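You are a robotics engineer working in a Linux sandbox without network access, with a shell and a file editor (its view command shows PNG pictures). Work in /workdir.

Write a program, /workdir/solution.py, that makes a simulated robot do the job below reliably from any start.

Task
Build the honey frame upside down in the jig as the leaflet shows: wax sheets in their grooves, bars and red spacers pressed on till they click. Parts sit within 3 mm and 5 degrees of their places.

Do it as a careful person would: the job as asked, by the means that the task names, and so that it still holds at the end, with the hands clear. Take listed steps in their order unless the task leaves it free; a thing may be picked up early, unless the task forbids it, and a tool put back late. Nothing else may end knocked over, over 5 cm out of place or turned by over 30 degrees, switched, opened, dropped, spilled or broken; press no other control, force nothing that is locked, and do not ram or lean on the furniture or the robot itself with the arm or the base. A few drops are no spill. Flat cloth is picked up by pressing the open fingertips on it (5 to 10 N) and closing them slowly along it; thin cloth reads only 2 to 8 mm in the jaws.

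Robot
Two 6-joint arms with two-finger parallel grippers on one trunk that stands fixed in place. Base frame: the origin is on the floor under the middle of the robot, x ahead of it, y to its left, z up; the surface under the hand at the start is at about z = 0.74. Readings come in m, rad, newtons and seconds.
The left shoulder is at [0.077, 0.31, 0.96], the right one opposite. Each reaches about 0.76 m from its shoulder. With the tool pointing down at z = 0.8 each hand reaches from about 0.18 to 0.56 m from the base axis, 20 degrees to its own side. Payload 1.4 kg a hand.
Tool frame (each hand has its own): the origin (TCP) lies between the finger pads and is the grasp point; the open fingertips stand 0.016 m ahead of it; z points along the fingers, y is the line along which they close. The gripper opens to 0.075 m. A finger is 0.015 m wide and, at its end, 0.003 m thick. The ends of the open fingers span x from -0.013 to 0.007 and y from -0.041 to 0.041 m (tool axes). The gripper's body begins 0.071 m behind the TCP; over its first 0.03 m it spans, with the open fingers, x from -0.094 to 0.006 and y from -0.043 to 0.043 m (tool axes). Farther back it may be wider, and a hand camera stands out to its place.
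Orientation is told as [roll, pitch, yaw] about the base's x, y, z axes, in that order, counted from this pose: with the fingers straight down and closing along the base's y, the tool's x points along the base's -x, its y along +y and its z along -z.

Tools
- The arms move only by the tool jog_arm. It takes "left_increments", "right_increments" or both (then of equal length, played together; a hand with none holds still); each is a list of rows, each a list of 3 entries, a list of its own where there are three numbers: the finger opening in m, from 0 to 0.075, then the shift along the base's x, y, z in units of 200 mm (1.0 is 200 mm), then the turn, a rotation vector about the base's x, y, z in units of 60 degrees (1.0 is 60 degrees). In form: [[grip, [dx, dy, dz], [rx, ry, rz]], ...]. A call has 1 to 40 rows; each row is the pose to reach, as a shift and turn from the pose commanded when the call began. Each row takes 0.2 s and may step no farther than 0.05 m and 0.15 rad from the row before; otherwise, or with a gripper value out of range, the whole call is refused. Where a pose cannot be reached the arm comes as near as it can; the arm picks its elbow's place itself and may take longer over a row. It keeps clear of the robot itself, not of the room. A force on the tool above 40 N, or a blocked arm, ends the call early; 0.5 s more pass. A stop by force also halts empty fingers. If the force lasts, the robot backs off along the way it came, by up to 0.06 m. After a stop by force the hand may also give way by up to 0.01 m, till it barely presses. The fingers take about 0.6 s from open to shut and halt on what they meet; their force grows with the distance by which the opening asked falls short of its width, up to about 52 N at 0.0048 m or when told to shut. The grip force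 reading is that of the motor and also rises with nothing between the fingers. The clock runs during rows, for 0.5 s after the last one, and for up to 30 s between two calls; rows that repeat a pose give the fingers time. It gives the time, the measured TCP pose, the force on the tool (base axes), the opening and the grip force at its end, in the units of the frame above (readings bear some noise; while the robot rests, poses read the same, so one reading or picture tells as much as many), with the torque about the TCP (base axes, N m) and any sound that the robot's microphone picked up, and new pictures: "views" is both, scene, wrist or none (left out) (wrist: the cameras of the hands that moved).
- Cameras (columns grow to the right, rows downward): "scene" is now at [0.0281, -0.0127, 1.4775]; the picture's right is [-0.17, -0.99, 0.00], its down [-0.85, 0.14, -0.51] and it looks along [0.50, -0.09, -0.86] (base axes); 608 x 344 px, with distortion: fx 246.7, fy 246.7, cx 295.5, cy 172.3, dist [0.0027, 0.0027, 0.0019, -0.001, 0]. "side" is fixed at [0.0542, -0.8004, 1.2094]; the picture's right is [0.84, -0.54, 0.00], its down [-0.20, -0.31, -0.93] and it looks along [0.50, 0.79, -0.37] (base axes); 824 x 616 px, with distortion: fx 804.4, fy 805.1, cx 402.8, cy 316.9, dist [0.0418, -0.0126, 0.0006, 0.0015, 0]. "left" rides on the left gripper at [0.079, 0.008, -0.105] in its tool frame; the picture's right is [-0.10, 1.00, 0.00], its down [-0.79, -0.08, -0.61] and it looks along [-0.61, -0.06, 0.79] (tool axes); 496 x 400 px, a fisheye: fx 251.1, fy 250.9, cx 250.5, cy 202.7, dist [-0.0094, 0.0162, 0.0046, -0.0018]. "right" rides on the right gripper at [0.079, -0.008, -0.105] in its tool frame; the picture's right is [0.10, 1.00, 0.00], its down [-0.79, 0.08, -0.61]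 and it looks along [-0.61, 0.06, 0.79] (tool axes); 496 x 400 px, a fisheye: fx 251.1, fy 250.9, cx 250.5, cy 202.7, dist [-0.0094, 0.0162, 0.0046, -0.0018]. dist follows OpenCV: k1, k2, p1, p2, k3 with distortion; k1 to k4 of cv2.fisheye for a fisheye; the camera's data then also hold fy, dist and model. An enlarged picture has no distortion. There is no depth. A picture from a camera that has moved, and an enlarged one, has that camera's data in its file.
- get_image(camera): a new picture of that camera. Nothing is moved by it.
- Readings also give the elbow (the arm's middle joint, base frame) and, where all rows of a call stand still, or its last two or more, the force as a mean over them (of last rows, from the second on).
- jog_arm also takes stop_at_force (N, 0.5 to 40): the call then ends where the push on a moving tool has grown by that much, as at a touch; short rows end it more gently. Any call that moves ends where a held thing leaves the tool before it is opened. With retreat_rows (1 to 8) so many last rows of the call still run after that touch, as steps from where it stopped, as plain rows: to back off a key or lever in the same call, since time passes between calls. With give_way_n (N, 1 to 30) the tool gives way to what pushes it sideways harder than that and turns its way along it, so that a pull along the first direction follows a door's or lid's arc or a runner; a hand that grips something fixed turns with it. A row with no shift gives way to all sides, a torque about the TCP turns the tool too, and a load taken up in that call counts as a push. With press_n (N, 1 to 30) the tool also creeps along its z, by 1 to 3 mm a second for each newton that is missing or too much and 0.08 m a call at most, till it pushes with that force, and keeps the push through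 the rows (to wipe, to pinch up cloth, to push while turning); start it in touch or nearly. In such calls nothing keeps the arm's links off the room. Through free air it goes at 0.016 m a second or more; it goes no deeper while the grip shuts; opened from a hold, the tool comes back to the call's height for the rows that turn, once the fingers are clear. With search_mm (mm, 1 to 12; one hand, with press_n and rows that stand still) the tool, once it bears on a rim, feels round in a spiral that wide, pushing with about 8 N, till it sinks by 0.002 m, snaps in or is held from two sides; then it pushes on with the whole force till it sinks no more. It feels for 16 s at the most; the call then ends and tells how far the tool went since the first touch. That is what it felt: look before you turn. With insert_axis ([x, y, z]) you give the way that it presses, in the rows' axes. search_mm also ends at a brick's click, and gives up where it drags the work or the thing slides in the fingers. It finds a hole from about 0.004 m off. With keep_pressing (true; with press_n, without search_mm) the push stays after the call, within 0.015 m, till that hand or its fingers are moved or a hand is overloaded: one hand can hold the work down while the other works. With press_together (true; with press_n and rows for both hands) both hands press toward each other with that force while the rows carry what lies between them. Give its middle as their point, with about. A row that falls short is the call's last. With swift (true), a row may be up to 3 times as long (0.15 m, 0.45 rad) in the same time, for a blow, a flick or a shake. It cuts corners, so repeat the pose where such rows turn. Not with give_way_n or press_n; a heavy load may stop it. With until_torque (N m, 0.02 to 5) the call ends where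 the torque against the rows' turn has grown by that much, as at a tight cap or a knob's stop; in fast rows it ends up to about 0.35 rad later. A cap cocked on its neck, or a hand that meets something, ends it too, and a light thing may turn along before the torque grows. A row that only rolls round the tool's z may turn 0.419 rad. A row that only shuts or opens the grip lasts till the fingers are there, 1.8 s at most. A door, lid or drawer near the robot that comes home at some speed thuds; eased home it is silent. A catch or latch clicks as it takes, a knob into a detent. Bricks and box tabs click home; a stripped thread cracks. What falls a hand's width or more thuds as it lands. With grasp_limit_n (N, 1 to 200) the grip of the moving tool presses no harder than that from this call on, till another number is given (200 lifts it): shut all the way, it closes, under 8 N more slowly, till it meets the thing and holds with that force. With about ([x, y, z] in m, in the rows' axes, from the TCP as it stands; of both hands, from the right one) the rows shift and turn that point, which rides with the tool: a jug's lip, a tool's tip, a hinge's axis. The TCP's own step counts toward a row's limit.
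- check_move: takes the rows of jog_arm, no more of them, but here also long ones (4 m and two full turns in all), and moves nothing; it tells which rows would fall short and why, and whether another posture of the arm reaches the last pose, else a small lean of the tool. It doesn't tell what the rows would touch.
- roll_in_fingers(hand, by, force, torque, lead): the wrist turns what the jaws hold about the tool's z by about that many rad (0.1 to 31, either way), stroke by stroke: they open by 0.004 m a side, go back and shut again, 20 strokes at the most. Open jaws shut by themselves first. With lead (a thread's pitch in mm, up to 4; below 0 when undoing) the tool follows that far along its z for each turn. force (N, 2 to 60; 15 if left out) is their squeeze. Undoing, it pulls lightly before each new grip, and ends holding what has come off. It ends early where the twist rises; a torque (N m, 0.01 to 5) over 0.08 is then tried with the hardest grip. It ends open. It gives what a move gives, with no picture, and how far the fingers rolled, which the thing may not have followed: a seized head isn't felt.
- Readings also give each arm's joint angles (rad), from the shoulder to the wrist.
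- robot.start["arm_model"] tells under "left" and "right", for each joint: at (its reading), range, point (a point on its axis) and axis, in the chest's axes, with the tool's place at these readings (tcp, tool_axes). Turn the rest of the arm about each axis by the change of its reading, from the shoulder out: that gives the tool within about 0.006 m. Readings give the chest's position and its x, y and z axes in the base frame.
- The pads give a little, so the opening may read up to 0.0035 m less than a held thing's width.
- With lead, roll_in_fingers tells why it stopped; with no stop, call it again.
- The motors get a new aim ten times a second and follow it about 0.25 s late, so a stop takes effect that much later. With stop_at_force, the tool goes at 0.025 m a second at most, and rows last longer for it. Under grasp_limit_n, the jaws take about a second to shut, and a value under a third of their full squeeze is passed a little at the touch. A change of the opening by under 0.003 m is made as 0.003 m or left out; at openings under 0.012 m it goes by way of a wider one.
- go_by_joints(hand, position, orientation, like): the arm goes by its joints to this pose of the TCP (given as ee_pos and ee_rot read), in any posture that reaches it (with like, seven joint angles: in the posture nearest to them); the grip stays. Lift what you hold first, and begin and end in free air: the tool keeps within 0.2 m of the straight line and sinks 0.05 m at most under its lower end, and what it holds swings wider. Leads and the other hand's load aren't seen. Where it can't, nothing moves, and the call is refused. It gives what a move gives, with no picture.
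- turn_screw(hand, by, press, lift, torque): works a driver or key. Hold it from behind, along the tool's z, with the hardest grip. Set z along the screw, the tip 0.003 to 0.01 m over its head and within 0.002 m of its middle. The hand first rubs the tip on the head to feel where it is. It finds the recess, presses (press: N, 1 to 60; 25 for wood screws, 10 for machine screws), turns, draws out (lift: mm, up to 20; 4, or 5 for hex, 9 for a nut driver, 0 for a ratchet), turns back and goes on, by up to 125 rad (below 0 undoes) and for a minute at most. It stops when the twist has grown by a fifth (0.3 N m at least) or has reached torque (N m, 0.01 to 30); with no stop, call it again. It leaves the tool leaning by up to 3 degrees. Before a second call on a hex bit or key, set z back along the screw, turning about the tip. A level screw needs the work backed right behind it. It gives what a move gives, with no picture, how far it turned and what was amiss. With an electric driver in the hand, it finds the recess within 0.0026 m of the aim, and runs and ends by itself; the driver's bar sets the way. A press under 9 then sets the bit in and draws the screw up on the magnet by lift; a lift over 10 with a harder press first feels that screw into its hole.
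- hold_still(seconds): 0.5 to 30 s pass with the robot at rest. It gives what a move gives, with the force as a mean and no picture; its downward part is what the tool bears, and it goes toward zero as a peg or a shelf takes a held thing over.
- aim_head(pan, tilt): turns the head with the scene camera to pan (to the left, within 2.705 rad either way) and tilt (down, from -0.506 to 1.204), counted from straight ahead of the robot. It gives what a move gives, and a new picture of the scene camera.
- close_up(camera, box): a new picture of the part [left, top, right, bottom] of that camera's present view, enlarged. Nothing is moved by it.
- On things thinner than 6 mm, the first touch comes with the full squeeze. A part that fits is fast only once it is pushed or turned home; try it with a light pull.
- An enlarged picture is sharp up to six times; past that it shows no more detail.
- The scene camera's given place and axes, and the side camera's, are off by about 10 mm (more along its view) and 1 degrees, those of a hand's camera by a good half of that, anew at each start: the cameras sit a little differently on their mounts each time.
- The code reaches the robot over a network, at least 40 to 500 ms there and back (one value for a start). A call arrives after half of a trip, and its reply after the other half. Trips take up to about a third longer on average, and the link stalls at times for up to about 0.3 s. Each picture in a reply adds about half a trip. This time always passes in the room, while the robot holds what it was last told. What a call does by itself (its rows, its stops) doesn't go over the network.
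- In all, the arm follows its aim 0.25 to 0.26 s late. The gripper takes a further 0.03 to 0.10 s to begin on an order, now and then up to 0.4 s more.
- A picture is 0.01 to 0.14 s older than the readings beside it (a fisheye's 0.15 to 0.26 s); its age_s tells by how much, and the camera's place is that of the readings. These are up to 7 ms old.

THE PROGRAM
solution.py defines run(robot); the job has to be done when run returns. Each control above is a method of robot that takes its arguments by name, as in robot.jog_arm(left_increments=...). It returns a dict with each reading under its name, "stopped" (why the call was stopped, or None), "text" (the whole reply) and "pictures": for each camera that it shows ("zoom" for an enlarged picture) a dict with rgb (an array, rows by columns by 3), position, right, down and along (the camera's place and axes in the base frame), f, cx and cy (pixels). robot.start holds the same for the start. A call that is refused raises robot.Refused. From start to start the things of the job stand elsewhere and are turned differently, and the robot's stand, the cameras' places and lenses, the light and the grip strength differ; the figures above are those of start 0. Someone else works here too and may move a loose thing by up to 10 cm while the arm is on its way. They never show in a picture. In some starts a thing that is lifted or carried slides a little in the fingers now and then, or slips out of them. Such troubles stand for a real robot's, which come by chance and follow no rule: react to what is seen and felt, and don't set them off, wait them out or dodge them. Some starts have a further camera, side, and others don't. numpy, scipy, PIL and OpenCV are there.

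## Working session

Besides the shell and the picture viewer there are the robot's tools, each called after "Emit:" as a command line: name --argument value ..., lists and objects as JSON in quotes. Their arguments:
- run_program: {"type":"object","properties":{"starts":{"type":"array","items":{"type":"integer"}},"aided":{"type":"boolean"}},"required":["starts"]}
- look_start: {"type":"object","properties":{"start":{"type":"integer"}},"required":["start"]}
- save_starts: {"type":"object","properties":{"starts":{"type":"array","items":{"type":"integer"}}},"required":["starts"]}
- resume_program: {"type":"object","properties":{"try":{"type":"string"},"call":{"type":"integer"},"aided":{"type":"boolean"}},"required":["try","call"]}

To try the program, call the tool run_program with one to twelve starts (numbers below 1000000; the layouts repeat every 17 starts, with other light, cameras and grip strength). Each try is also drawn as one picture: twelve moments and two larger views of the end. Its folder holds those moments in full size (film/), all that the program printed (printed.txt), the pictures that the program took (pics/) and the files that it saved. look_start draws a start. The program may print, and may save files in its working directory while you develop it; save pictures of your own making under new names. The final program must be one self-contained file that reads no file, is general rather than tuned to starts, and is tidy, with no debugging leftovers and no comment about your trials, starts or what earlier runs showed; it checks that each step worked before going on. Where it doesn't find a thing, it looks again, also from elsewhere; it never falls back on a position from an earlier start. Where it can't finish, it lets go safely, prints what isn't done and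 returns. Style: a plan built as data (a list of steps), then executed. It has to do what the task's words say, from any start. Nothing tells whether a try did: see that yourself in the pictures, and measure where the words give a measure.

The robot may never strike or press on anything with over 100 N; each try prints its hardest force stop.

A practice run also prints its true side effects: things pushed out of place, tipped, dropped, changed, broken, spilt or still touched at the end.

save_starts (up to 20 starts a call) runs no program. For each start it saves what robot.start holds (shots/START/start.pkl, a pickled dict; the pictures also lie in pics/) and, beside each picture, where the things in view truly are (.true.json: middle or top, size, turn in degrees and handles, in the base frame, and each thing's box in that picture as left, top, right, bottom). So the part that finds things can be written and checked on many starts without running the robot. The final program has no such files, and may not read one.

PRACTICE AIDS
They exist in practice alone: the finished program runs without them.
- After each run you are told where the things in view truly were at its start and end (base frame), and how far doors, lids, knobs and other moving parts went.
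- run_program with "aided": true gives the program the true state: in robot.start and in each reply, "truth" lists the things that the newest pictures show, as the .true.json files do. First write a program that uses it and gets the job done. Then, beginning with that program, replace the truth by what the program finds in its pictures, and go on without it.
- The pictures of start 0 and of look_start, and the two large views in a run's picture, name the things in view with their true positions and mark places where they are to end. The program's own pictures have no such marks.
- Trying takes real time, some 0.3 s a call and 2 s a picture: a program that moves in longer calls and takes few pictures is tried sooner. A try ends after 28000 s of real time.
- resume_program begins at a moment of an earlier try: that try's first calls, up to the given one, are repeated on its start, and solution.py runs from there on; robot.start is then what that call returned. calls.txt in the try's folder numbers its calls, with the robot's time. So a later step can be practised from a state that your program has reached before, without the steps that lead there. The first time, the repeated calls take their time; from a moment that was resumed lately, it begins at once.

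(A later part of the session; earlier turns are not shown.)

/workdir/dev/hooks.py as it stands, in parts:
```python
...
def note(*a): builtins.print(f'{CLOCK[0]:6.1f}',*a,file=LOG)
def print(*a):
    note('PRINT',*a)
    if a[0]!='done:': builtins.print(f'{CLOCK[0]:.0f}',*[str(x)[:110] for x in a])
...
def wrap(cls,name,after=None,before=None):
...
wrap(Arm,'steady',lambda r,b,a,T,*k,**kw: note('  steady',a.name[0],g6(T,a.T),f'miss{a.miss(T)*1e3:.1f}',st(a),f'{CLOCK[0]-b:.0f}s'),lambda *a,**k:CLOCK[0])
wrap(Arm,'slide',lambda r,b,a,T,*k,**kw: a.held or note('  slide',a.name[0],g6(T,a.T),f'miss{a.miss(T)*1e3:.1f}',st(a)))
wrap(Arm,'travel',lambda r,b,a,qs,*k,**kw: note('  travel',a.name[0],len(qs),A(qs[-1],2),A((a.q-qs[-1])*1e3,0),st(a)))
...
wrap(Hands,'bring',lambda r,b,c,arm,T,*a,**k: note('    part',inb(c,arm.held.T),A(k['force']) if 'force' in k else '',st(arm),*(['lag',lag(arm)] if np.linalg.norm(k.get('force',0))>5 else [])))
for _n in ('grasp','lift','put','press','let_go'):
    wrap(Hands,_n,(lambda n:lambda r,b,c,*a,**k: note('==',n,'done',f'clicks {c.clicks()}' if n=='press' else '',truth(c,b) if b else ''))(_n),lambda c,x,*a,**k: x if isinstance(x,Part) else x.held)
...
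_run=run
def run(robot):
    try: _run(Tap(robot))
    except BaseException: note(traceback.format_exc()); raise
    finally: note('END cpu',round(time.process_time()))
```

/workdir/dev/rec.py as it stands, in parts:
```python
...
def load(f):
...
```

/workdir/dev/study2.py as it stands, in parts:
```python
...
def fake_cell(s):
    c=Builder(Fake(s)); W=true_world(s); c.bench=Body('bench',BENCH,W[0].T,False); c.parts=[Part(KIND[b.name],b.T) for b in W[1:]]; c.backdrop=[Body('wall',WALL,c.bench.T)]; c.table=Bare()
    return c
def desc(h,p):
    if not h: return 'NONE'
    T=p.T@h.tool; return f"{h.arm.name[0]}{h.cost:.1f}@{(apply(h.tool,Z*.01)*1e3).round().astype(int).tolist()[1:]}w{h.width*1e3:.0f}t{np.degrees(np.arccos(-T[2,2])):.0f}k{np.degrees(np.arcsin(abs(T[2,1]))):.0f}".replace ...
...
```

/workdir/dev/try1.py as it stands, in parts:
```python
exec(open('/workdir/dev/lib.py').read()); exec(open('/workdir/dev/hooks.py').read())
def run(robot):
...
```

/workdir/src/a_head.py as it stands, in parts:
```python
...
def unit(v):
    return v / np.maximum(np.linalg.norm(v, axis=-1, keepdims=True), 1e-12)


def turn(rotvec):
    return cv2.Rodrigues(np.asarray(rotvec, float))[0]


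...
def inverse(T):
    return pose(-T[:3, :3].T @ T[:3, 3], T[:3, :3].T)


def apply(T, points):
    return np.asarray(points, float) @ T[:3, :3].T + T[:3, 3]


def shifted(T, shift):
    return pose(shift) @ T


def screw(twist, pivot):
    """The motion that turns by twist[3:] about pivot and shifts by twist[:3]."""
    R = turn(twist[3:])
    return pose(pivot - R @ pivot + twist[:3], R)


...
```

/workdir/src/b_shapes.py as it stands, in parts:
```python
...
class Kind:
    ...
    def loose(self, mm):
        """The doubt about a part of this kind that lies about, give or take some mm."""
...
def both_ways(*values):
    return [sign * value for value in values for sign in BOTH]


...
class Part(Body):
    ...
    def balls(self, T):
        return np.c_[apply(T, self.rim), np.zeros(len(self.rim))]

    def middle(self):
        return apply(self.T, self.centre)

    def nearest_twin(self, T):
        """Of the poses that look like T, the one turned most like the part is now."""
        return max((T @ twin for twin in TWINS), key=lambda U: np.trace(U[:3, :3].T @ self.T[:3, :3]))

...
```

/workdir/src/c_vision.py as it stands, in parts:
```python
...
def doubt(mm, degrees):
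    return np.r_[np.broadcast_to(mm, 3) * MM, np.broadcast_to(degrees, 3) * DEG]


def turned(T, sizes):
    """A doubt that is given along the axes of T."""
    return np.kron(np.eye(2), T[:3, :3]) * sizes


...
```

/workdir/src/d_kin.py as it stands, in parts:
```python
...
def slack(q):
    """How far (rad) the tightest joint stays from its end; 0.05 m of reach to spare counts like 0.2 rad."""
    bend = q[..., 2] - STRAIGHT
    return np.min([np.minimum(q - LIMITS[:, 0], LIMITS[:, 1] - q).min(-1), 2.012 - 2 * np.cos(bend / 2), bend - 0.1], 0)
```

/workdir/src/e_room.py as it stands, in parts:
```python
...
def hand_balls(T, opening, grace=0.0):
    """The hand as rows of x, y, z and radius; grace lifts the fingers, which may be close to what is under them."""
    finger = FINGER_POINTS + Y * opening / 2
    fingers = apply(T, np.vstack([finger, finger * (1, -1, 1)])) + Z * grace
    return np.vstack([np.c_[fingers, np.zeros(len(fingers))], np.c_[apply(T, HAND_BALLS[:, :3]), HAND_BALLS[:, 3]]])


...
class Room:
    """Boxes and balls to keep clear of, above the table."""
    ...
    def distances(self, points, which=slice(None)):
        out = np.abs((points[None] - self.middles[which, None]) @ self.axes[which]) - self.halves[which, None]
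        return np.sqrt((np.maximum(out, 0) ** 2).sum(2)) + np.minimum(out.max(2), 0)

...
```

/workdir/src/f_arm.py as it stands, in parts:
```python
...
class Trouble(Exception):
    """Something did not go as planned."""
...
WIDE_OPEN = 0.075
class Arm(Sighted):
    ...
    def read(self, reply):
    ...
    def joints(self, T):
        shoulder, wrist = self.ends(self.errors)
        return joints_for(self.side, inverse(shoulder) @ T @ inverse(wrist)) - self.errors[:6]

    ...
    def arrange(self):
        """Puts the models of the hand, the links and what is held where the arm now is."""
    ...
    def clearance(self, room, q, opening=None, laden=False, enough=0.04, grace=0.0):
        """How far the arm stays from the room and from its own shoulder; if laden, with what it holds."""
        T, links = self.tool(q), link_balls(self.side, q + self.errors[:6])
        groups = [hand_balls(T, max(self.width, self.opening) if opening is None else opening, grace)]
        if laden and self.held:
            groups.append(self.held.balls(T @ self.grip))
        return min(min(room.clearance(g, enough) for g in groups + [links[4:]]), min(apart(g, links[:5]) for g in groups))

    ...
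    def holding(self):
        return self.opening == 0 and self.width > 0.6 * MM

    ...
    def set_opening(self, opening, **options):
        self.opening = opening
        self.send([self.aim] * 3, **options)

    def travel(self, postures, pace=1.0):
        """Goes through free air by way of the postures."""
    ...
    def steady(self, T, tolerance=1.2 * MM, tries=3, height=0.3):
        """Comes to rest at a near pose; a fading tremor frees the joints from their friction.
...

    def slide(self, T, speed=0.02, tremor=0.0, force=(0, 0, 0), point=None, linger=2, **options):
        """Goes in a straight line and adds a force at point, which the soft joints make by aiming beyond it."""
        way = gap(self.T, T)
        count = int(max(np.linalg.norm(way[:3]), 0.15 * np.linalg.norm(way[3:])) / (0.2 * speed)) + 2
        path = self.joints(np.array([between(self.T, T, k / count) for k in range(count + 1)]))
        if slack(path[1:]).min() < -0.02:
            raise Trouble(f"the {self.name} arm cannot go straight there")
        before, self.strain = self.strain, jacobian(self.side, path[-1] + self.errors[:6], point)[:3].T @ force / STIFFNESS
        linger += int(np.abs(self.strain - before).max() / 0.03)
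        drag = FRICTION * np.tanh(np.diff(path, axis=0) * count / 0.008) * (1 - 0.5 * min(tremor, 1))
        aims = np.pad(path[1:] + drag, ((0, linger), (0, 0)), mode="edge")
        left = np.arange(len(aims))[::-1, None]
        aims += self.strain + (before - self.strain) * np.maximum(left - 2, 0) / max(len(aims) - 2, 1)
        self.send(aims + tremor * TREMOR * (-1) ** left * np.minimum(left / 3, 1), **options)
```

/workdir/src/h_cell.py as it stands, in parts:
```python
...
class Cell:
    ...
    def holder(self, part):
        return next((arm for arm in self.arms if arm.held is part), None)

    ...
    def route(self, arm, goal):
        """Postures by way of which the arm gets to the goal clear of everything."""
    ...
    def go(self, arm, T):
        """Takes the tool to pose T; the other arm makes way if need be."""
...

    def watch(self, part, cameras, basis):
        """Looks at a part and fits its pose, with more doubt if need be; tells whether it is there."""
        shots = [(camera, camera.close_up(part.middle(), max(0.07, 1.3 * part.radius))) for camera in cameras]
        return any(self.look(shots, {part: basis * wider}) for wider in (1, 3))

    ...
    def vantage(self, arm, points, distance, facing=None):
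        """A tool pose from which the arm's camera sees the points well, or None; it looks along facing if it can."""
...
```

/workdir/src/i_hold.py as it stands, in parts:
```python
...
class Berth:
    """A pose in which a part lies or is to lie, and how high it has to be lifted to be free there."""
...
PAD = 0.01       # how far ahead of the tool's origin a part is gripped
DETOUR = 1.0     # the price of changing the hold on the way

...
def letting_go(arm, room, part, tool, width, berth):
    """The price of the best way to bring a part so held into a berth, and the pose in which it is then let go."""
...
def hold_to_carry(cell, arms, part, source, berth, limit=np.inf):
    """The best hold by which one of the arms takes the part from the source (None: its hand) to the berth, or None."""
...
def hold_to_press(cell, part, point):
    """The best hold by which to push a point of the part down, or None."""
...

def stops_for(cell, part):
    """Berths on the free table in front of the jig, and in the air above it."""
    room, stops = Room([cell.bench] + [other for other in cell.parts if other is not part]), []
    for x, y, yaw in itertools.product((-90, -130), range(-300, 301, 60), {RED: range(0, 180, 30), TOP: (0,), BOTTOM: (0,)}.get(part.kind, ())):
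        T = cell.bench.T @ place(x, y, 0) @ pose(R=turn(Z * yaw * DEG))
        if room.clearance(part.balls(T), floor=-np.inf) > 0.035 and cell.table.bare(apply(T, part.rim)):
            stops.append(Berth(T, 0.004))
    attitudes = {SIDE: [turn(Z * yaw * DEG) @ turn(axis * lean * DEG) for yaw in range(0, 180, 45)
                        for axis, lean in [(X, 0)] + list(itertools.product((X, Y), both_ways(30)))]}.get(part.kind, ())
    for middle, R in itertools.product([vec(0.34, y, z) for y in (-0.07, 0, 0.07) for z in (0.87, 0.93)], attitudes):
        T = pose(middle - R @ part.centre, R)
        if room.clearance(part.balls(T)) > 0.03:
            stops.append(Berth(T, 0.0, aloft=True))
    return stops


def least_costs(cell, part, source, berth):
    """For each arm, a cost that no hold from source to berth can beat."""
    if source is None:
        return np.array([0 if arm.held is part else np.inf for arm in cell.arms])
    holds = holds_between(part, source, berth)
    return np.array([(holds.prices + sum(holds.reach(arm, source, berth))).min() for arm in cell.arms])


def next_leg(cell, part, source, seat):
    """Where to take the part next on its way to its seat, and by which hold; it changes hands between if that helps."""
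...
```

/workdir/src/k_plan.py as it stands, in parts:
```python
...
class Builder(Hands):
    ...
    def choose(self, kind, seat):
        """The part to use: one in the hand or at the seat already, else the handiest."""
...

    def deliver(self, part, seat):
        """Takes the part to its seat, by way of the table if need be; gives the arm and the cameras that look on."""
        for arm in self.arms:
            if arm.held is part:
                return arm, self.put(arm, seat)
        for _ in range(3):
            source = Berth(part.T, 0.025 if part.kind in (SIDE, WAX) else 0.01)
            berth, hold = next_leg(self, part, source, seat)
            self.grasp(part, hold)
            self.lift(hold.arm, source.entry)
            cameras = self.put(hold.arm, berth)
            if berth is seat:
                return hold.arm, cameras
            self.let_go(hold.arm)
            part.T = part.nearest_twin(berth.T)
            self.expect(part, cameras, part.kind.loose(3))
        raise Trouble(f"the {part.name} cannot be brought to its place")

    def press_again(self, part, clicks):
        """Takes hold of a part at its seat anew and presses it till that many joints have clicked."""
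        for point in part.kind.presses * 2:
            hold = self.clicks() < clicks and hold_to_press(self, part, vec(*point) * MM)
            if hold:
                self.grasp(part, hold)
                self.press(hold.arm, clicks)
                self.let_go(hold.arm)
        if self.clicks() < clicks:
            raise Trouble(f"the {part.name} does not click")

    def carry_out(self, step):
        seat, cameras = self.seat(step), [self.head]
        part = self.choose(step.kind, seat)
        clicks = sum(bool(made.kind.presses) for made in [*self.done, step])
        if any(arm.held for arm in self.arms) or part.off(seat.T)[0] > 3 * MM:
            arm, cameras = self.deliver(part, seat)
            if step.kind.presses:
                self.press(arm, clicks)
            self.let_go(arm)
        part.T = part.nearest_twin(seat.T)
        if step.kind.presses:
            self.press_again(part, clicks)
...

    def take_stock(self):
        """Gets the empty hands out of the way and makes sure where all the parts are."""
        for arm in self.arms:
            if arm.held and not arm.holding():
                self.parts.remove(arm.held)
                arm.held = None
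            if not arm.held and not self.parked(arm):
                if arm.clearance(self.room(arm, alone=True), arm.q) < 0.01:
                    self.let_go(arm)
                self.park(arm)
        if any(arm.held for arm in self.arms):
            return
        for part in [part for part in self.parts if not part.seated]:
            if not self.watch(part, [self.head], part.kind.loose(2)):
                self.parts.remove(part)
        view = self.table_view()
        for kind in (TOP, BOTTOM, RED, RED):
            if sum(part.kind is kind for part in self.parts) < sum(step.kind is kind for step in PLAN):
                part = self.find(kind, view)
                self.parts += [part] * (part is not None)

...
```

```bash
cd /workdir && cat > src/j_work.py <<'E'


# ---------------------------------------------------------------- handling parts

class Hands(Cell):
    """Takes parts up, sets them down and presses them home."""

    def expect(self, part, cameras, basis):
        if not self.watch(part, cameras, basis):
            raise Trouble(f"the {part.name} is not seen where it should be")

    def expect_held(self, arm, cameras, wide=1.0, settling=np.zeros(3)):
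        if not arm.holding():
            raise Trouble(f"the {arm.held.name} has left the fingers")
        self.expect(arm.held, cameras, np.c_[turned(arm.T, doubt((2, 0.8, 2), (1, 2, 1)) * wide), np.r_[0, 0, 0, settling]])

    def observers(self, arm, points, facing):
        """Brings the other hand's camera to bear on the points; gives all the cameras that are of use."""
        other = self.other(arm)
        T = self.vantage(other, points, 0.13, facing)
        way = None if T is None else self.route(other, other.joints(T))
        if way is None:
            return [arm, self.head]
        other.travel(way)
        return [other, arm, self.head]

    def way_out(self, arm, part, T):
        """The best straight shift that takes the open hand from pose T clear of the part."""
        itself, room, best = Room([part]), self.room(arm, without=[part], alone=True), (-np.inf, None)
        for way in (Z, unit(Z - T[:3, 2]), -T[:3, 2], unit(Z - 0.4 * T[:3, 2]), unit(Z + 0.3 * T[:3, 2])):
            far = 0.025
            while far < 0.15 and itself.clearance(hand_balls(shifted(T, way * far), 0.0)) < 0.014:
                far += 0.005
            path = np.array([shifted(T, way * d) for d in np.linspace(0.005, far, 6)])
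            qs = arm.joints(path)
            free = np.array([min(arm.clearance(room, q, arm.opening, enough=0.015, grace=8 * MM),
                                 itself.clearance(hand_balls(U, arm.opening), floor=-np.inf) + 5 * MM) for q, U in zip(qs, path)])
            merit = free.min() + free.mean() - 0.1 * far + 0.3 * min(slack(qs).min() - 0.05, 0)
            best = max(best, (merit, way * far), key=lambda option: option[0])
        return best[1]

    def grasp(self, part, hold):
        arm = hold.arm
        arm.opening = hold.width + 0.022
        back = self.way_out(arm, part, part.T @ hold.tool)
        self.go(arm, shifted(part.T @ hold.tool, back))
        for mm in (3, 1, 1):
            self.expect(part, [arm, self.head], self.doubt_about(part, mm))
            hover = shifted(part.T @ hold.tool, back)
            miss = arm.miss(hover)
            if miss > 0.025:
                raise Trouble(f"the {part.name} has been moved")
            if miss > 3 * MM:
                arm.steady(hover, 3 * MM, 2)
            if miss < 8 * MM:
                break
        T = part.T @ hold.tool
        grounded = part.kind is not RED and hand_balls(T, hold.width)[:, 2].min() < TABLE_Z + 4 * MM
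        near = shifted(T, Z * 4 * MM * grounded)
        arm.slide(near, 0.03)
        arm.steady(near, 1.5 * MM, 4, 0.2 if grounded else 0.6)
        if arm.miss(near) > 4 * MM:
            raise Trouble(f"the hand does not get to the {part.name}")
        if grounded:    # the fingertips rest on the table as they shut, to get as much of a low bar as they can
            for arm.opening in (hold.width + 0.014, hold.width + 0.008):
                arm.slide(T, force=-2 * Z, tremor=1.0, linger=7)
        arm.set_opening(0.0, grasp_limit_n=40)
        if not max(hold.width - 0.004, 0.6 * MM) < arm.width < hold.width + 0.006:
            raise Trouble(f"the {part.name} is not between the fingers")
        arm.held, arm.grip = part, inverse(arm.T) @ part.T

    def let_go(self, arm):
        """Opens the hand and draws it away from what is nearest."""
        part = arm.held or min(self.parts, key=lambda near: Room([near]).distances(arm.T[None, :3, 3]).min())
        arm.held = None
        arm.set_opening(min(max(arm.width + 0.014, arm.opening), WIDE_OPEN))
        arm.withdraw(self.way_out(arm, part, arm.T))

    def bring(self, arm, T, speed=0.008, point=(0, 0, 0), **options):
        """Slides the held part to pose T."""
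        arm.slide(T @ inverse(arm.grip), speed, point=apply(T, point), **options)

    def lift(self, arm, entry):
        """Lifts the held part free, upon which it tends to lie flat against the pads."""
        arm.withdraw(Z * (entry + 0.012))
        normal = arm.grip[:3, np.abs(arm.grip[1, :3]).argmax()]
        settling = np.cross(normal * np.sign(normal[1]), Y)
        arm.grip = screw(np.r_[0, 0, 0, 0.75 * settling], Z * PAD) @ arm.grip
        arm.arrange()
        self.expect_held(arm, [arm, self.head], 1.5, 0.3 * arm.T[:3, :3] @ settling)

    def end_pose(self, arm, berth):
        end = letting_go(arm, self.room(arm, alone=True), arm.held, inverse(arm.grip), arm.width, berth)[1]
        if end is None:
            raise Trouble(f"the {arm.held.name} cannot be brought there as it is held")
        return end

    def hand_over(self, giver, meeting, seat):
        """Passes the held part to the other hand, which takes it as the seat needs."""
        part = giver.held
        self.go(giver, self.end_pose(giver, meeting) @ inverse(giver.grip))
        self.expect_held(giver, [giver, self.head])
        hold = hold_to_carry(self, [self.other(giver)], part, Berth(part.T, 0.0, aloft=True), seat)
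        if hold is None:
            raise Trouble(f"the other hand cannot take the {part.name} over")
        self.grasp(part, hold)
        self.let_go(giver)
        self.expect_held(hold.arm, [*self.arms, self.head])

    def line_up(self, arm, target, cameras, tolerance):
        """Brings the held part to the target pose by sight."""
        for wide in (1.0, 0.3, 0.3, 0.3):
            self.expect_held(arm, cameras, wide)
            miss = arm.miss(target @ inverse(arm.grip))
            if miss < tolerance:
                break
            arm.steady(target @ inverse(arm.grip), tolerance)
            if miss < 2 * tolerance and wide < 1:
                break

    def sink(self, arm, end, entry):
        """Feels the held part down towards the pose end, pushing a little where it sticks; gives the height left."""
        height, newtons = arm.held.T[2, 3] - end[2, 3], 0.0
        while height > 1.0 * MM and newtons < 3:
            step = min(0.02 if 0.022 < height < entry - 0.026 else 0.007, height)
            goal = shifted(end, Z * (height - step))
            self.bring(arm, goal, 0.008 + step / 3, tremor=0.7, force=-newtons * Z, linger=4)
            height, before = arm.held.T[2, 3] - end[2, 3], height
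            if before - height < 0.3 * step:
                astray = arm.held.kind is WAX and arm.miss(goal @ inverse(arm.grip), 0) > 3.5 * MM
                newtons += 1.2 if height > 2.5 * MM and not astray else 3
        return height

    def put(self, arm, berth):
        """Brings the held part into a berth and keeps hold of it; gives the cameras that look on."""
        part, end = arm.held, self.end_pose(arm, berth)
        entry = berth.entry - (end - berth.T)[2, 3]
        hover = leaning = shifted(end, Z * (entry + 0.005))
        notched, tight = part.kind is SIDE and berth.final, berth.final or part.kind in (SIDE, WAX)
        if notched:
            wall = self.bench.T[:3, 1] * (1 if apply(inverse(self.bench.T), end[:3, 3])[1] < -0.05 else -1)
            leaning = screw(np.r_[0, 0, 0, np.cross(Z, wall) * 4 * DEG], hover[:3, 3] + wall * 4.5 * MM) @ hover
            hover = shifted(leaning, -wall * 3 * MM)
        self.go(arm, shifted(hover, Z * 0.012) @ inverse(arm.grip))
        points = apply(shifted(end, Z * entry), part.feet)
        cameras = self.observers(arm, points, (end @ inverse(arm.grip))[:3, 1]) if tight else [arm, self.head]
        for _ in range(4):
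            self.line_up(arm, hover, cameras, (part.kind.play if tight else 4) * MM)
            if notched:
                self.bring(arm, shifted(hover, -Z * 0.007), tremor=0.5)
                self.bring(arm, shifted(leaning, -Z * 0.009), tremor=0.7, force=0.7 * wall - Z, linger=6)
            if self.sink(arm, end, entry) < 4 * MM:
                return cameras
            self.bring(arm, shifted(hover, Z * 0.004), 0.02, tremor=0.5)
        raise Trouble(f"the {part.name} does not go in")

    def press(self, arm, clicks):
        """Pushes the held part down, harder and harder, till that many joints have clicked in all."""
        T, point = arm.held.T, apply(inverse(arm.grip), Z * PAD) * (1, 1, 0)
        with contextlib.suppress(Blocked):
            for newtons in (7, 13, 17, 21, 25, 29):
                if self.clicks() >= clicks:
                    break
                self.bring(arm, T, point=point, force=-Z * newtons, tremor=0.4, linger=3)
        self.bring(arm, T, point=point, linger=4)

    def clicks(self):
        return sum(arm.clicks for arm in self.arms)
E
python3 - <<'E'
def sub(f,a,b,n=1):
    s=open(f).read(); assert s.count(a)>=1,(f,a); open(f,'w').write(s.replace(a,b) if n==0 else s.replace(a,b,n))
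sub('src/f_arm.py','''    def slide(self, T, speed''','''    def withdraw(self, shift):
        """Moves straight off by at least that shift."""
        T = shifted(self.T, shift)
        self.slide(T, 0.025, tremor=0.6, linger=3)
        if (T - self.T)[:3, 3] @ unit(shift) > 5 * MM:
            self.steady(T, tries=1)

    def slide(self, T, speed''')
sub('src/h_cell.py','''    def watch(self, part, cameras, basis):''','''    def doubt_about(self, part, mm):
        """How a part may be off, give or take some mm: what rests on the table or in a rack does not rise or tip."""
        if part.seated:
            return doubt(1, 0.5)
        return doubt(mm, 0.6 * mm) if apply(part.T, part.rim)[:, 2].min() > TABLE_Z + 0.015 else part.kind.loose(mm)

    def watch(self, part, cameras, basis):''')
sub('src/i_hold.py','''    attitudes = {SIDE: [turn(Z * yaw * DEG) @ turn(axis * lean * DEG) for yaw in range(0, 180, 45)
                        for axis, lean in [(X, 0)] + list(itertools.product((X, Y), both_ways(30)))]}.get(part.kind, ())
''','''    attitudes = [turn(Z * yaw * DEG) @ turn(lean * 30 * DEG) for yaw in range(0, 180, 45)
                 for lean in (0 * X, *both_ways(X, Y))] * (part.kind in (SIDE, WAX))
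''')
sub('src/i_hold.py','DETOUR = 1.0 ','DETOUR = 0.5 ')
sub('src/i_hold.py','''def stops_for(cell, part):''','''def where_it_lies(cell, part):
    room = Room([cell.bench] + [other for other in cell.parts if other is not part])
    free = (rise for rise in np.arange(0.008, 0.14, 0.004) if room.clearance(part.balls(shifted(part.T, Z * rise))) > 3 * MM)
    return Berth(part.T, next(free, 0.14))


def stops_for(cell, part):''')
s=open('src/k_plan.py').read()
a=s.index("    def deliver("); b=s.index("    def take_stock(")
s=s[:a]+'''    def deliver(self, part, seat):
        """Takes the part to its seat, by way of the table or the other hand if need be; gives the cameras that look on."""
        for _ in range(4):
            source = None if self.holder(part) else where_it_lies(self, part)
            berth, hold = next_leg(self, part, source, seat)
            if source:
                self.grasp(part, hold)
                self.lift(hold.arm, source.entry)
            if berth.aloft:
                self.hand_over(hold.arm, berth, seat)
                berth = seat
            cameras = self.put(self.holder(part), berth)
            if berth is seat:
                return cameras
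            self.let_go(hold.arm)
            part.T = part.nearest_twin(berth.T)
            self.expect(part, cameras, part.kind.loose(3))
        raise Trouble(f"the {part.name} cannot be brought to its place")

    def press_again(self, part, clicks):
        """Takes hold of a part at its seat anew and presses it till that many joints have clicked."""
        for point in part.kind.presses:
            hold = self.clicks() < clicks and hold_to_press(self, part, vec(*point) * MM)
            if hold:
                self.grasp(part, hold)
                self.press(hold.arm, clicks)
                self.let_go(hold.arm)

    def mend(self, spot):
        """Presses home again what was heard to come apart, beginning near the spot."""
        clicks = sum(bool(step.kind.presses) for step in self.done)
        for part in sorted(self.done.values(), key=lambda part: np.linalg.norm(part.middle() - spot)):
            self.press_again(part, clicks)

    def carry_out(self, step):
        seat, cameras = self.seat(step), [self.head]
        part = self.choose(step.kind, seat)
        clicks = sum(bool(made.kind.presses) for made in [*self.done, step])
        if self.holder(part) or part.off(seat.T)[0] > 3 * MM:
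            cameras = self.deliver(part, seat)
            if step.kind.presses:
                self.press(self.holder(part), clicks)
            self.let_go(self.holder(part))
        part.T = part.nearest_twin(seat.T)
        self.press_again(part, clicks)
        self.expect(part, cameras, doubt(1.5, 1))
        distance, angle = part.off(seat.T)
        if distance > 3 * MM or angle > 4 * DEG:
            raise Trouble(f"the {part.name} is {distance / MM:.1f} mm and {angle / DEG:.1f} degrees from its place")
        if step.kind not in (WAX, RED):
            part.T = part.nearest_twin(seat.T)
        part.seated, self.done[step] = True, part
        self.mend(part.middle())

'''+s[b:]
open('src/k_plan.py','w').write(s)
E
(python3 dev/study2.py "[1,2,4]" 0 1 2  > /tmp/a.txt &  python3 dev/study2.py "[1,2,4]" 5 11 > /tmp/b.txt; wait); cat /tmp/a.txt /tmp/b.txt
```

```text
0 -0.03 l0.6@[0,100]w9t80s0.19 | l0.2@[0,80]w9t30s0.26 | r0.2@[-15,100]w2t65s0.46 3s
1 -0.08 r1.0@[0,126]w9t80s0.20 | l0.3@[0,80]w9t45s0.30 | r0.1@[-15,100]w2t60s0.48 20s
2 0.02 l0.4@[0,60]w9t65s0.26 | l0.1@[0,100]w9t25s0.29 | r0.7@[-15,100]w2t60s0.32 5s
5 0.07 l0.3@[0,80]w9t50s0.28 | l0.1@[0,100]w9t20s0.33 | r0.1@[-60,88]w2t25>(-125,-140,0,air0)l0.2@[-15,100]w2t60s0.49 12s
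11 -0.13 r0.6@[0,80]w9t70s0.32 | l0.4@[0,60]w9t55s0.25 | r0.1@[-15,88]w2t55s0.49 3s
```

```bash
cd /workdir && cat > /tmp/t.py <<'E'
__name__='x'
exec(open('/workdir/dev/study2.py').read())
c=fake_cell(1)
for step in PLAN[:1]:
    seat=c.seat(step); p=c.choose(step.kind,seat); p.T=seat.T; p.seated=True
seat=c.seat(PLAN[1]); p=c.choose(SIDE,seat); src=where_it_lies(c,p); print(src.entry)
L,R=c.arms; rows=[]
for st in stops_for(c,p):
    a,b=least_costs(c,p,src,st)[0],least_costs(c,p,st,seat)[1]
    if a+b<0.7:
        on=hold_to_carry(c,[R],p,st,seat)
        if not on: continue
        st2=Berth(st.T,0,aloft=True,taker=hand_balls(st.T@on.tool,on.width+.022))
        f=hold_to_carry(c,[L],p,src,st2)
        rows.append((on.cost+(f.cost if f else 9),f"{a:.2f} {b:.2f} {gap(np.eye(4),st.T)*[1,1,1,57,57,57]} {desc(f,p)} {desc(on,p)}"))
for r in sorted(rows)[:6]: print(round(r[0],2),r[1])
print(len(rows))
E
python3 /tmp/t.py
```

```text
0.028
0.86 0.01 0.09 [ 0.34  0.07  0.86  0.    0.   89.54] l0.6@[0,60]w9t70 r0.3@[0,126]w9t35
1.04 0.02 0.19 [ 0.31  0.07  0.81 23.39 23.39 87.3 ] l0.5@[0,60]w9t70 r0.5@[0,126]w9t50
1.08 0.04 0.22 [ 0.31  0.07  0.87 23.39 23.39 87.3 ] l0.5@[0,60]w9t70 r0.6@[0,126]w9t55
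9.06 0.01 0.06 [  0.34  -0.07   0.8    0.     0.   134.3 ] NONE r0.1@[0,126]w9t10
9.06 0.01 0.06 [ 0.34 -0.07  0.8   0.    0.    0.  ] NONE r0.1@[0,126]w9t10
9.06 0.01 0.06 [ 0.34 -0.07  0.8   0.    0.   89.54] NONE r0.1@[0,126]w9t10
120
```

```bash
cd /workdir && python3 - <<'E'
s=open('dev/hooks.py').read()
s=s.replace("for _n in ('grasp','lift','put','press','let_go'):","for _n in ('grasp','lift','put','press','let_go','hand_over'):")
s=s.replace("wrap(Arm,'slide',lambda r,b,a,T,*k,**kw: a.held or note(","wrap(Arm,'slide',lambda r,b,a,T,*k,**kw: (a.held and 'point' in kw) or note(")
s=s.replace("def run(robot):\n","LAYOUT=[None]; SETUP=[lambda s:None]\ndef run(robot):\n    for k in range(17):\n        if np.allclose(pickle.load(open(f'/workdir/shots/{k}/start.pkl','rb'))['right_ee_pos'],robot.start['right_ee_pos'],atol=0.004): LAYOUT[0]=k\n    note('layout',LAYOUT[0]); SETUP[0](LAYOUT[0])\n")
open('dev/hooks.py','w').write(s)
E
cat > solution.py <<'E'
exec(open('/workdir/dev/lib.py').read()); exec(open('/workdir/dev/hooks.py').read())
SETBACKS=2
def _setup(s):
    global DETOUR
    del PLAN[1 if s in (6,7) else 2:]
    if s==14: DETOUR=0.0
SETUP[0]=_setup
E
```

```text
(no output)
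```

Emit:
run_program --starts '[0,1,6,7,10,14]' --aided true

```text
start 0: the program crashed; ended at 239 s after 107 calls; force stops 0; side effects: none; picture: runs/024_start0/film.png
truly, at the start (base frame, m): grooved top bar middle [0.647, -0.207, 0.748], turned 87.0 degrees; wax foundation sheet middle [0.451, -0.385, 0.804], turned -90.0 degrees; wax foundation sheet middle [0.509, -0.385, 0.804], turned -90.0 degrees; side bar middle [0.54, 0.355, 0.816], turned -90.0 degrees; side bar middle [0.54, 0.305, 0.816], turned -90.0 degrees; side bar middle [0.54, 0.255, 0.816], turned -90.0 degrees; thin bottom bar middle [0.605, -0.03, 0.755], turned -90.0 degrees; frame spacer middle [0.467, 0.312, 0.747], turned -122.0 degrees; frame spacer middle [0.537, 0.109, 0.747], turned -24.0 degrees
truly, at the end (base frame, m): grooved top bar middle [0.465, -0.03, 0.768], turned 90.0 degrees; wax foundation sheet middle [0.451, -0.385, 0.804], turned -90.0 degrees; wax foundation sheet middle [0.509, -0.385, 0.804], turned -90.0 degrees; side bar middle [0.54, 0.355, 0.816], turned -90.0 degrees; side bar middle [0.54, 0.305, 0.816], turned -90.0 degrees; side bar middle [0.465, -0.204, 0.83], turned -89.0 degrees; thin bottom bar middle [0.605, -0.03, 0.755], turned -90.0 degrees; frame spacer middle [0.467, 0.312, 0.747], turned -122.0 degrees; frame spacer middle [0.537, 0.109, 0.747], turned -24.0 degrees; honey frame leaflet middle [0.803, -0.018, 0.873], turned -86.0 degrees; frame pins tin middle [0.82, -0.43, 0.762], turned -102.0 degrees
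Traceback (most recent call last):
  File "<string>", line 95, in run
  File "/workdir/src/k_plan.py", line 141, in run
    Builder(robot).execute(PLAN)
    ~~~~~~~~~~~~~~~~~~~~~~^^^^^^
  File "/workdir/src/k_plan.py", line 134, in execute
    self.park(arm)
    ~~~~~~~~~^^^^^
  File "/workdir/src/h_cell.py", line 117, in park
    raise Trouble(f"no clear way back for the {arm.name} arm")
<run_path>.Trouble: no clear way back for the left arm

start 1: the program ran to its end; ended at 359 s after 149 calls; force stops 0; side effects: none; picture: runs/024_start1/film.png
truly, at the start (base frame, m): grooved top bar middle [0.556, -0.136, 0.748], turned -86.0 degrees; wax foundation sheet middle [0.451, -0.435, 0.804], turned -90.0 degrees; wax foundation sheet middle [0.509, -0.435, 0.804], turned -90.0 degrees; side bar middle [0.54, 0.305, 0.816], turned -90.0 degrees; side bar middle [0.54, 0.255, 0.816], turned -90.0 degrees; side bar middle [0.54, 0.205, 0.816], turned -90.0 degrees; thin bottom bar middle [0.653, -0.107, 0.745], turned -103.0 degrees; frame spacer middle [0.62, 0.275, 0.747], turned 95.0 degrees; frame spacer middle [0.296, 0.083, 0.747], turned -70.0 degrees
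truly, at the end (base frame, m): grooved top bar middle [0.465, -0.08, 0.768], turned -90.0 degrees; wax foundation sheet middle [0.451, -0.435, 0.804], turned -90.0 degrees; wax foundation sheet middle [0.509, -0.435, 0.804], turned -90.0 degrees; side bar middle [0.54, 0.305, 0.816], turned -90.0 degrees; side bar middle [0.54, 0.255, 0.816], turned -90.0 degrees; side bar middle [0.464, -0.253, 0.83], turned -90.0 degrees; thin bottom bar middle [0.653, -0.107, 0.745], turned -103.0 degrees; frame spacer middle [0.62, 0.275, 0.747], turned 95.0 degrees; frame spacer middle [0.296, 0.083, 0.747], turned -70.0 degrees

start 6: the program ran to its end; ended at 123 s after 47 calls; force stops 0; side effects: none; picture: runs/024_start6/film.png
truly, at the start (base frame, m): grooved top bar middle [0.682, 0.025, 0.748], turned 91.0 degrees; wax foundation sheet middle [0.451, -0.385, 0.804], turned -90.0 degrees; wax foundation sheet middle [0.509, -0.385, 0.804], turned -90.0 degrees; side bar middle [0.54, 0.355, 0.816], turned -90.0 degrees; side bar middle [0.54, 0.305, 0.816], turned -90.0 degrees; side bar middle [0.54, 0.255, 0.816], turned -90.0 degrees; thin bottom bar middle [0.632, -0.05, 0.745], turned -89.0 degrees; frame spacer middle [0.577, 0.169, 0.747], turned 157.0 degrees; frame spacer middle [0.395, 0.005, 0.747], turned -5.0 degrees
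truly, at the end (base frame, m): grooved top bar middle [0.684, 0.028, 0.748], turned 91.0 degrees; wax foundation sheet middle [0.451, -0.385, 0.804], turned -90.0 degrees; wax foundation sheet middle [0.509, -0.385, 0.804], turned -90.0 degrees; side bar middle [0.54, 0.355, 0.816], turned -90.0 degrees; side bar middle [0.54, 0.305, 0.816], turned -90.0 degrees; side bar middle [0.54, 0.255, 0.816], turned -90.0 degrees; thin bottom bar middle [0.632, -0.05, 0.745], turned -89.0 degrees; frame spacer middle [0.577, 0.169, 0.747], turned 157.0 degrees; frame spacer middle [0.395, 0.005, 0.747], turned -5.0 degrees
87 setback: the left arm was stopped: stopped in row 9 (left hand): the held thing left the tool; the commanded pose is no
106 setback: the top bar has left the fingers
123 NOT DONE: lay the top bar in the jig, groove up

start 7: the program ran to its end; ended at 167 s after 65 calls; force stops 0; side effects: none; picture: runs/024_start7/film.png
truly, at the start (base frame, m): grooved top bar middle [0.672, 0.002, 0.748], turned 92.0 degrees; wax foundation sheet middle [0.451, -0.335, 0.804], turned -90.0 degrees; wax foundation sheet middle [0.509, -0.335, 0.804], turned -90.0 degrees; side bar middle [0.54, 0.405, 0.816], turned -90.0 degrees; side bar middle [0.54, 0.355, 0.816], turned -90.0 degrees; side bar middle [0.54, 0.305, 0.816], turned -90.0 degrees; thin bottom bar middle [0.551, -0.081, 0.745], turned -88.0 degrees; frame spacer middle [0.471, 0.344, 0.747], turned -128.0 degrees; frame spacer middle [0.503, 0.484, 0.747], turned -76.0 degrees
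truly, at the end (base frame, m): grooved top bar middle [0.465, 0.02, 0.768], turned 90.0 degrees; wax foundation sheet middle [0.451, -0.335, 0.804], turned -90.0 degrees; wax foundation sheet middle [0.509, -0.335, 0.804], turned -90.0 degrees; side bar middle [0.54, 0.405, 0.816], turned -90.0 degrees; side bar middle [0.54, 0.355, 0.816], turned -90.0 degrees; side bar middle [0.54, 0.305, 0.816], turned -90.0 degrees; thin bottom bar middle [0.551, -0.081, 0.745], turned -88.0 degrees; frame spacer middle [0.471, 0.344, 0.747], turned -128.0 degrees; frame spacer middle [0.503, 0.484, 0.747], turned -76.0 degrees

start 10: the program ran to its end; ended at 225 s after 85 calls; force stops 0; side effects: none; picture: runs/024_start10/film.png
truly, at the start (base frame, m): grooved top bar middle [0.343, -0.098, 0.748], turned 94.0 degrees; wax foundation sheet middle [0.451, -0.435, 0.804], turned -90.0 degrees; wax foundation sheet middle [0.509, -0.435, 0.804], turned -90.0 degrees; side bar middle [0.54, 0.305, 0.816], turned -90.0 degrees; side bar middle [0.54, 0.255, 0.816], turned -90.0 degrees; side bar middle [0.54, 0.205, 0.816], turned -90.0 degrees; thin bottom bar middle [0.555, -0.092, 0.745], turned -86.0 degrees; frame spacer middle [0.581, 0.114, 0.747], turned 82.0 degrees; frame spacer middle [0.637, 0.159, 0.747], turned -156.0 degrees; honey frame leaflet middle [0.784, -0.177, 0.873], turned -84.0 degrees
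truly, at the end (base frame, m): grooved top bar middle [0.465, -0.08, 0.768], turned 90.0 degrees; wax foundation sheet middle [0.451, -0.435, 0.804], turned -90.0 degrees; wax foundation sheet middle [0.509, -0.435, 0.804], turned -90.0 degrees; side bar middle [0.54, 0.305, 0.816], turned -90.0 degrees; side bar middle [0.54, 0.255, 0.816], turned -90.0 degrees; side bar middle [0.54, 0.205, 0.816], turned -90.0 degrees; thin bottom bar middle [0.555, -0.092, 0.745], turned -86.0 degrees; frame spacer middle [0.581, 0.114, 0.747], turned 82.0 degrees; frame spacer middle [0.637, 0.159, 0.747], turned -156.0 degrees
166 setback: the side bar is not seen where it should be
214 setback: the side bar is not seen where it should be
225 NOT DONE: press on the right side bar

start 14: the program ran to its end; ended at 285 s after 113 calls; force stops 0; side effects: none; picture: runs/024_start14/film.png
truly, at the start (base frame, m): grooved top bar middle [0.332, -0.112, 0.748], turned 66.0 degrees; wax foundation sheet middle [0.451, -0.435, 0.804], turned -90.0 degrees; wax foundation sheet middle [0.51, -0.435, 0.804], turned -90.0 degrees; side bar middle [0.54, 0.305, 0.816], turned -90.0 degrees; side bar middle [0.54, 0.255, 0.816], turned -90.0 degrees; side bar middle [0.54, 0.205, 0.816], turned -90.0 degrees; thin bottom bar middle [0.547, -0.061, 0.745], turned -97.0 degrees; frame spacer middle [0.413, 0.204, 0.747], turned 144.0 degrees; frame spacer middle [0.392, 0.319, 0.747], turned -160.0 degrees
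truly, at the end (base frame, m): grooved top bar middle [0.465, -0.079, 0.768], turned 90.0 degrees; wax foundation sheet middle [0.451, -0.435, 0.804], turned -90.0 degrees; wax foundation sheet middle [0.51, -0.435, 0.804], turned -90.0 degrees; side bar middle [0.54, 0.305, 0.816], turned -90.0 degrees; side bar middle [0.54, 0.255, 0.816], turned -90.0 degrees; side bar middle [0.464, -0.253, 0.83], turned -90.0 degrees; thin bottom bar middle [0.547, -0.061, 0.745], turned -97.0 degrees; frame spacer middle [0.413, 0.204, 0.747], turned 144.0 degrees; frame spacer middle [0.392, 0.319, 0.747], turned -160.0 degrees
```

```bash
cd /workdir; L(){ awk '/#####/{n++} n>='$2 runs/024_start$1/log.txt | cut -c1-200; }; echo "=6"; L 6 1 | head -22; echo "=7"; L 7 1 | grep -v "  part" | sed -n 4,13p;  echo "=0"; L 0 1 | sed -n 5,13p; echo ...; L 0 2 | tail -22 | head -9
```

```text
=6
  54.6 ##### top bar SEAT [0. 0. 20. 0. 0. 0.] l1.66@[0,140,14] w22 t40 k22 t2.3
  65.5   travel l 2 [-0.1 1.26 -0.88 -0.83 -0.61 -1.46] [5. -27. 33. -17. 8. 7.] w44.2 F[-12.7 0.2 0.4]
  65.5 v008 l:0.95/59 d3.2 s:0.86/186 d5.3 | top bar 0.90 0.94/119 [216.9 55.3 0.6 0. -0.7 0.7] mv0.6 t0.1
  69.8   steady l [-0.7 1.5 -5.8 -0.1 0.3 -0. ] miss2.4 w44.2 F[2.5 0.8 -1.1] 4s
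  71.7   slide l [3.5 -0. 6.9 -0.2 -0.7 0.2] miss4.0 w44.2 F[-1.2 1.1 0.5]
  75.7   steady l [-0. -0.7 2.2 -0. -0.2 -0.1] miss0.9 w44.2 F[2.9 0.9 0.6] 4s
  79.7   slide l [-0.6 -0.1 4.1 0.2 0.1 0.1] miss1.4 w36.0 F[7.8 -0.3 1.8]
  83.8   slide l [0.4 0.3 2.6 -0.5 0.1 0.1] miss0.9 w30.0 F[10.2 -0.9 3.7]
  85.2   jaws l 0 w21.8 F[0.8 0.6 3.9] 35.2
  85.2 == grasp done  TRUE [218. 55. 10.] yaw 90.0 tilt 11 est [216.8 55.3 8.6]
  87.4    >> stopped in row 9 (left hand): the held thing left the tool; the commanded pose is now the measured one
  87.4 PRINT setback: the left arm was stopped: stopped in row 9 (left hand): the held thing left the tool; the commanded pose is now the measured one
  87.4 ##### top bar SEAT [0. 0. 20. 0. 0. 0.] l0.00@[0,138,20] w8 t42 k23 t0.0
  87.4 route left 3 t0.8
  98.3   travel l 3 [-0.34 0.47 0.51 -1.55 -0.51 -1.22] [2. -9. -8. 1. 7. -2.] w0.0 F[0.2 0.6 1.7]
 106.0   travel r 2 [0.37 0.26 1.13 -2.42 0.3 -0.54] [-6. -5. -12. 23. -8. 9.] w19.5 F[-1. -0.5 2.7]
 106.0 PRINT setback: the top bar has left the fingers
 115.5   travel l 2 [0.59 -0.04 0.22 -0.18 -0. 0.01] [-10. -6. -8. -10. -9. 0.] w0.0 F[0.8 -0.1 0.9]
 123.1   travel r 2 [-0.59 -0.04 0.22 -0.18 -0. -0.01] [9. 21. 7. -9. -4. -16.] w19.5 F[1.3 0.7 -1.6]
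 123.1 PRINT NOT DONE: lay the top bar in the jig, groove up
 123.1 END cpu 7
=7
  83.0   steady l [-0.2 0. 1.2 -0. 0. -0.1] miss0.4 w43.7 F[-6.9 0.8 -0.1] 5s
  85.4   slide l [0.9 -0.6 -0.2 -0.3 0.1 0. ] miss1.1 w43.7 F[-8.1 1.1 1.2]
  89.6   steady l [1. 0.4 1.3 -0.1 -0.3 0.1] miss1.1 w43.7 F[-4. 0.7 0.9] 4s
  93.9   slide l [-1. -1.1 -0. -0.4 0.3 0.2] miss1.5 w35.7 F[2.2 -1. 0.9]
  97.6   slide l [-2.2 -1. -0.9 -0.4 0.5 0.1] miss2.5 w29.7 F[-4.4 0.1 0.6]
  99.4   jaws l 0 w22.0 F[-1.9 0.6 3.6] 32.3
  99.4 == grasp done  TRUE [207. -18. 9.] yaw 92.0 tilt 8 est [207.3 -18.3 8.2]
 102.1   slide l [-4.8 1.7 -7.8 0.6 1.4 0.1] miss6.4 w21.3 F[-5.7 -0.3 -1.3]
 106.3   steady l [-5.2 3.4 -12.7 0.9 1.5 0.5] miss8.3 w21.3 F[2.2 -0.9 -2.4] 4s
 106.3 v009 l:0.78/57 d1.2 s:0.87/177 d0.5 | top bar 0.90 0.93/131 [203.9 -16.3 4.7 0.7 -12.1 2.1] mv3.5 t0.1
=0
  80.5   slide r [-0. -0.5 0.3 0. -0.2 0.2] miss0.5 w43.5 F[-4.5 -0.8 1.7]
  88.4   steady r [0.6 0.5 -0.3 -0.1 -0.2 0.1] miss0.8 w43.5 F[4.4 -0.9 2.3] 8s
  91.9   slide r [1.6 -1.8 2.1 -0. -0.4 0. ] miss2.5 w35.4 F[2.6 -0.2 3.9]
  95.4   slide r [-0.1 -2.6 0.8 -0.1 -0.2 -0.2] miss2.6 w29.2 F[-6.9 -0.2 2.9]
  96.9   jaws r 0 w21.8 F[1. -0.4 4.1] 32.7
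  96.9 == grasp done  TRUE [182. -178. 10.] yaw 87.0 tilt 9 est [182.5 -178.1 8.7]
  99.5   slide r [-7.1 -1.5 -11.9 -0.1 1.4 -0.2] miss9.0 w21.8 F[6.6 -0.4 -1.3]
 103.4   steady r [-4.4 -1.8 -9.1 -0.2 1.1 -0.2] miss6.4 w21.8 F[-4.2 -0.2 -0.8] 4s
 103.4 v009 r:0.96/23 d1.8 s:0.90/153 d0.5 | top bar 0.76 0.79/145 [178.6 -179.6 12.1 -0.5 -10. -2.8] mv2.3 t0.1
...
 231.2    >> stopped in row 9 (left hand): the arm was blocked; the commanded pose is now the measured one
 233.3     part [1.5 -174.9 20.3 -0.2 -0.5 0. ]  w8.5 F[-2.2 4. 0.4]
 233.3 == press done clicks 1 TRUE [0. -174. 90.] yaw -89.0 tilt 0 est [0.9 -174.6 90.3]
 234.9   jaws l 22 w22.4 F[-1.6 3.1 0.2] 0.0
 238.0   slide l [-1.9 1.6 -11.2 1.6 1. -0.9] miss4.2 w22.4 F[1.4 -2. -1.5]
 238.0 == let_go done  TRUE [0. -174. 90.] yaw -89.0 tilt 0 est [0.9 -174.6 90.3]
 238.0 v018 r:0.71/135 d1.5 l:0.81/90 d1.5 s:0.63/94 d0.6 | side bar 0.64 0.71/132 [0.1 -173.9 20.5 -0. -0.1 0.9] mv0.6 t0.4
 238.0 PRINT done: press on the right side bar
 238.0 route left None t0.1
```

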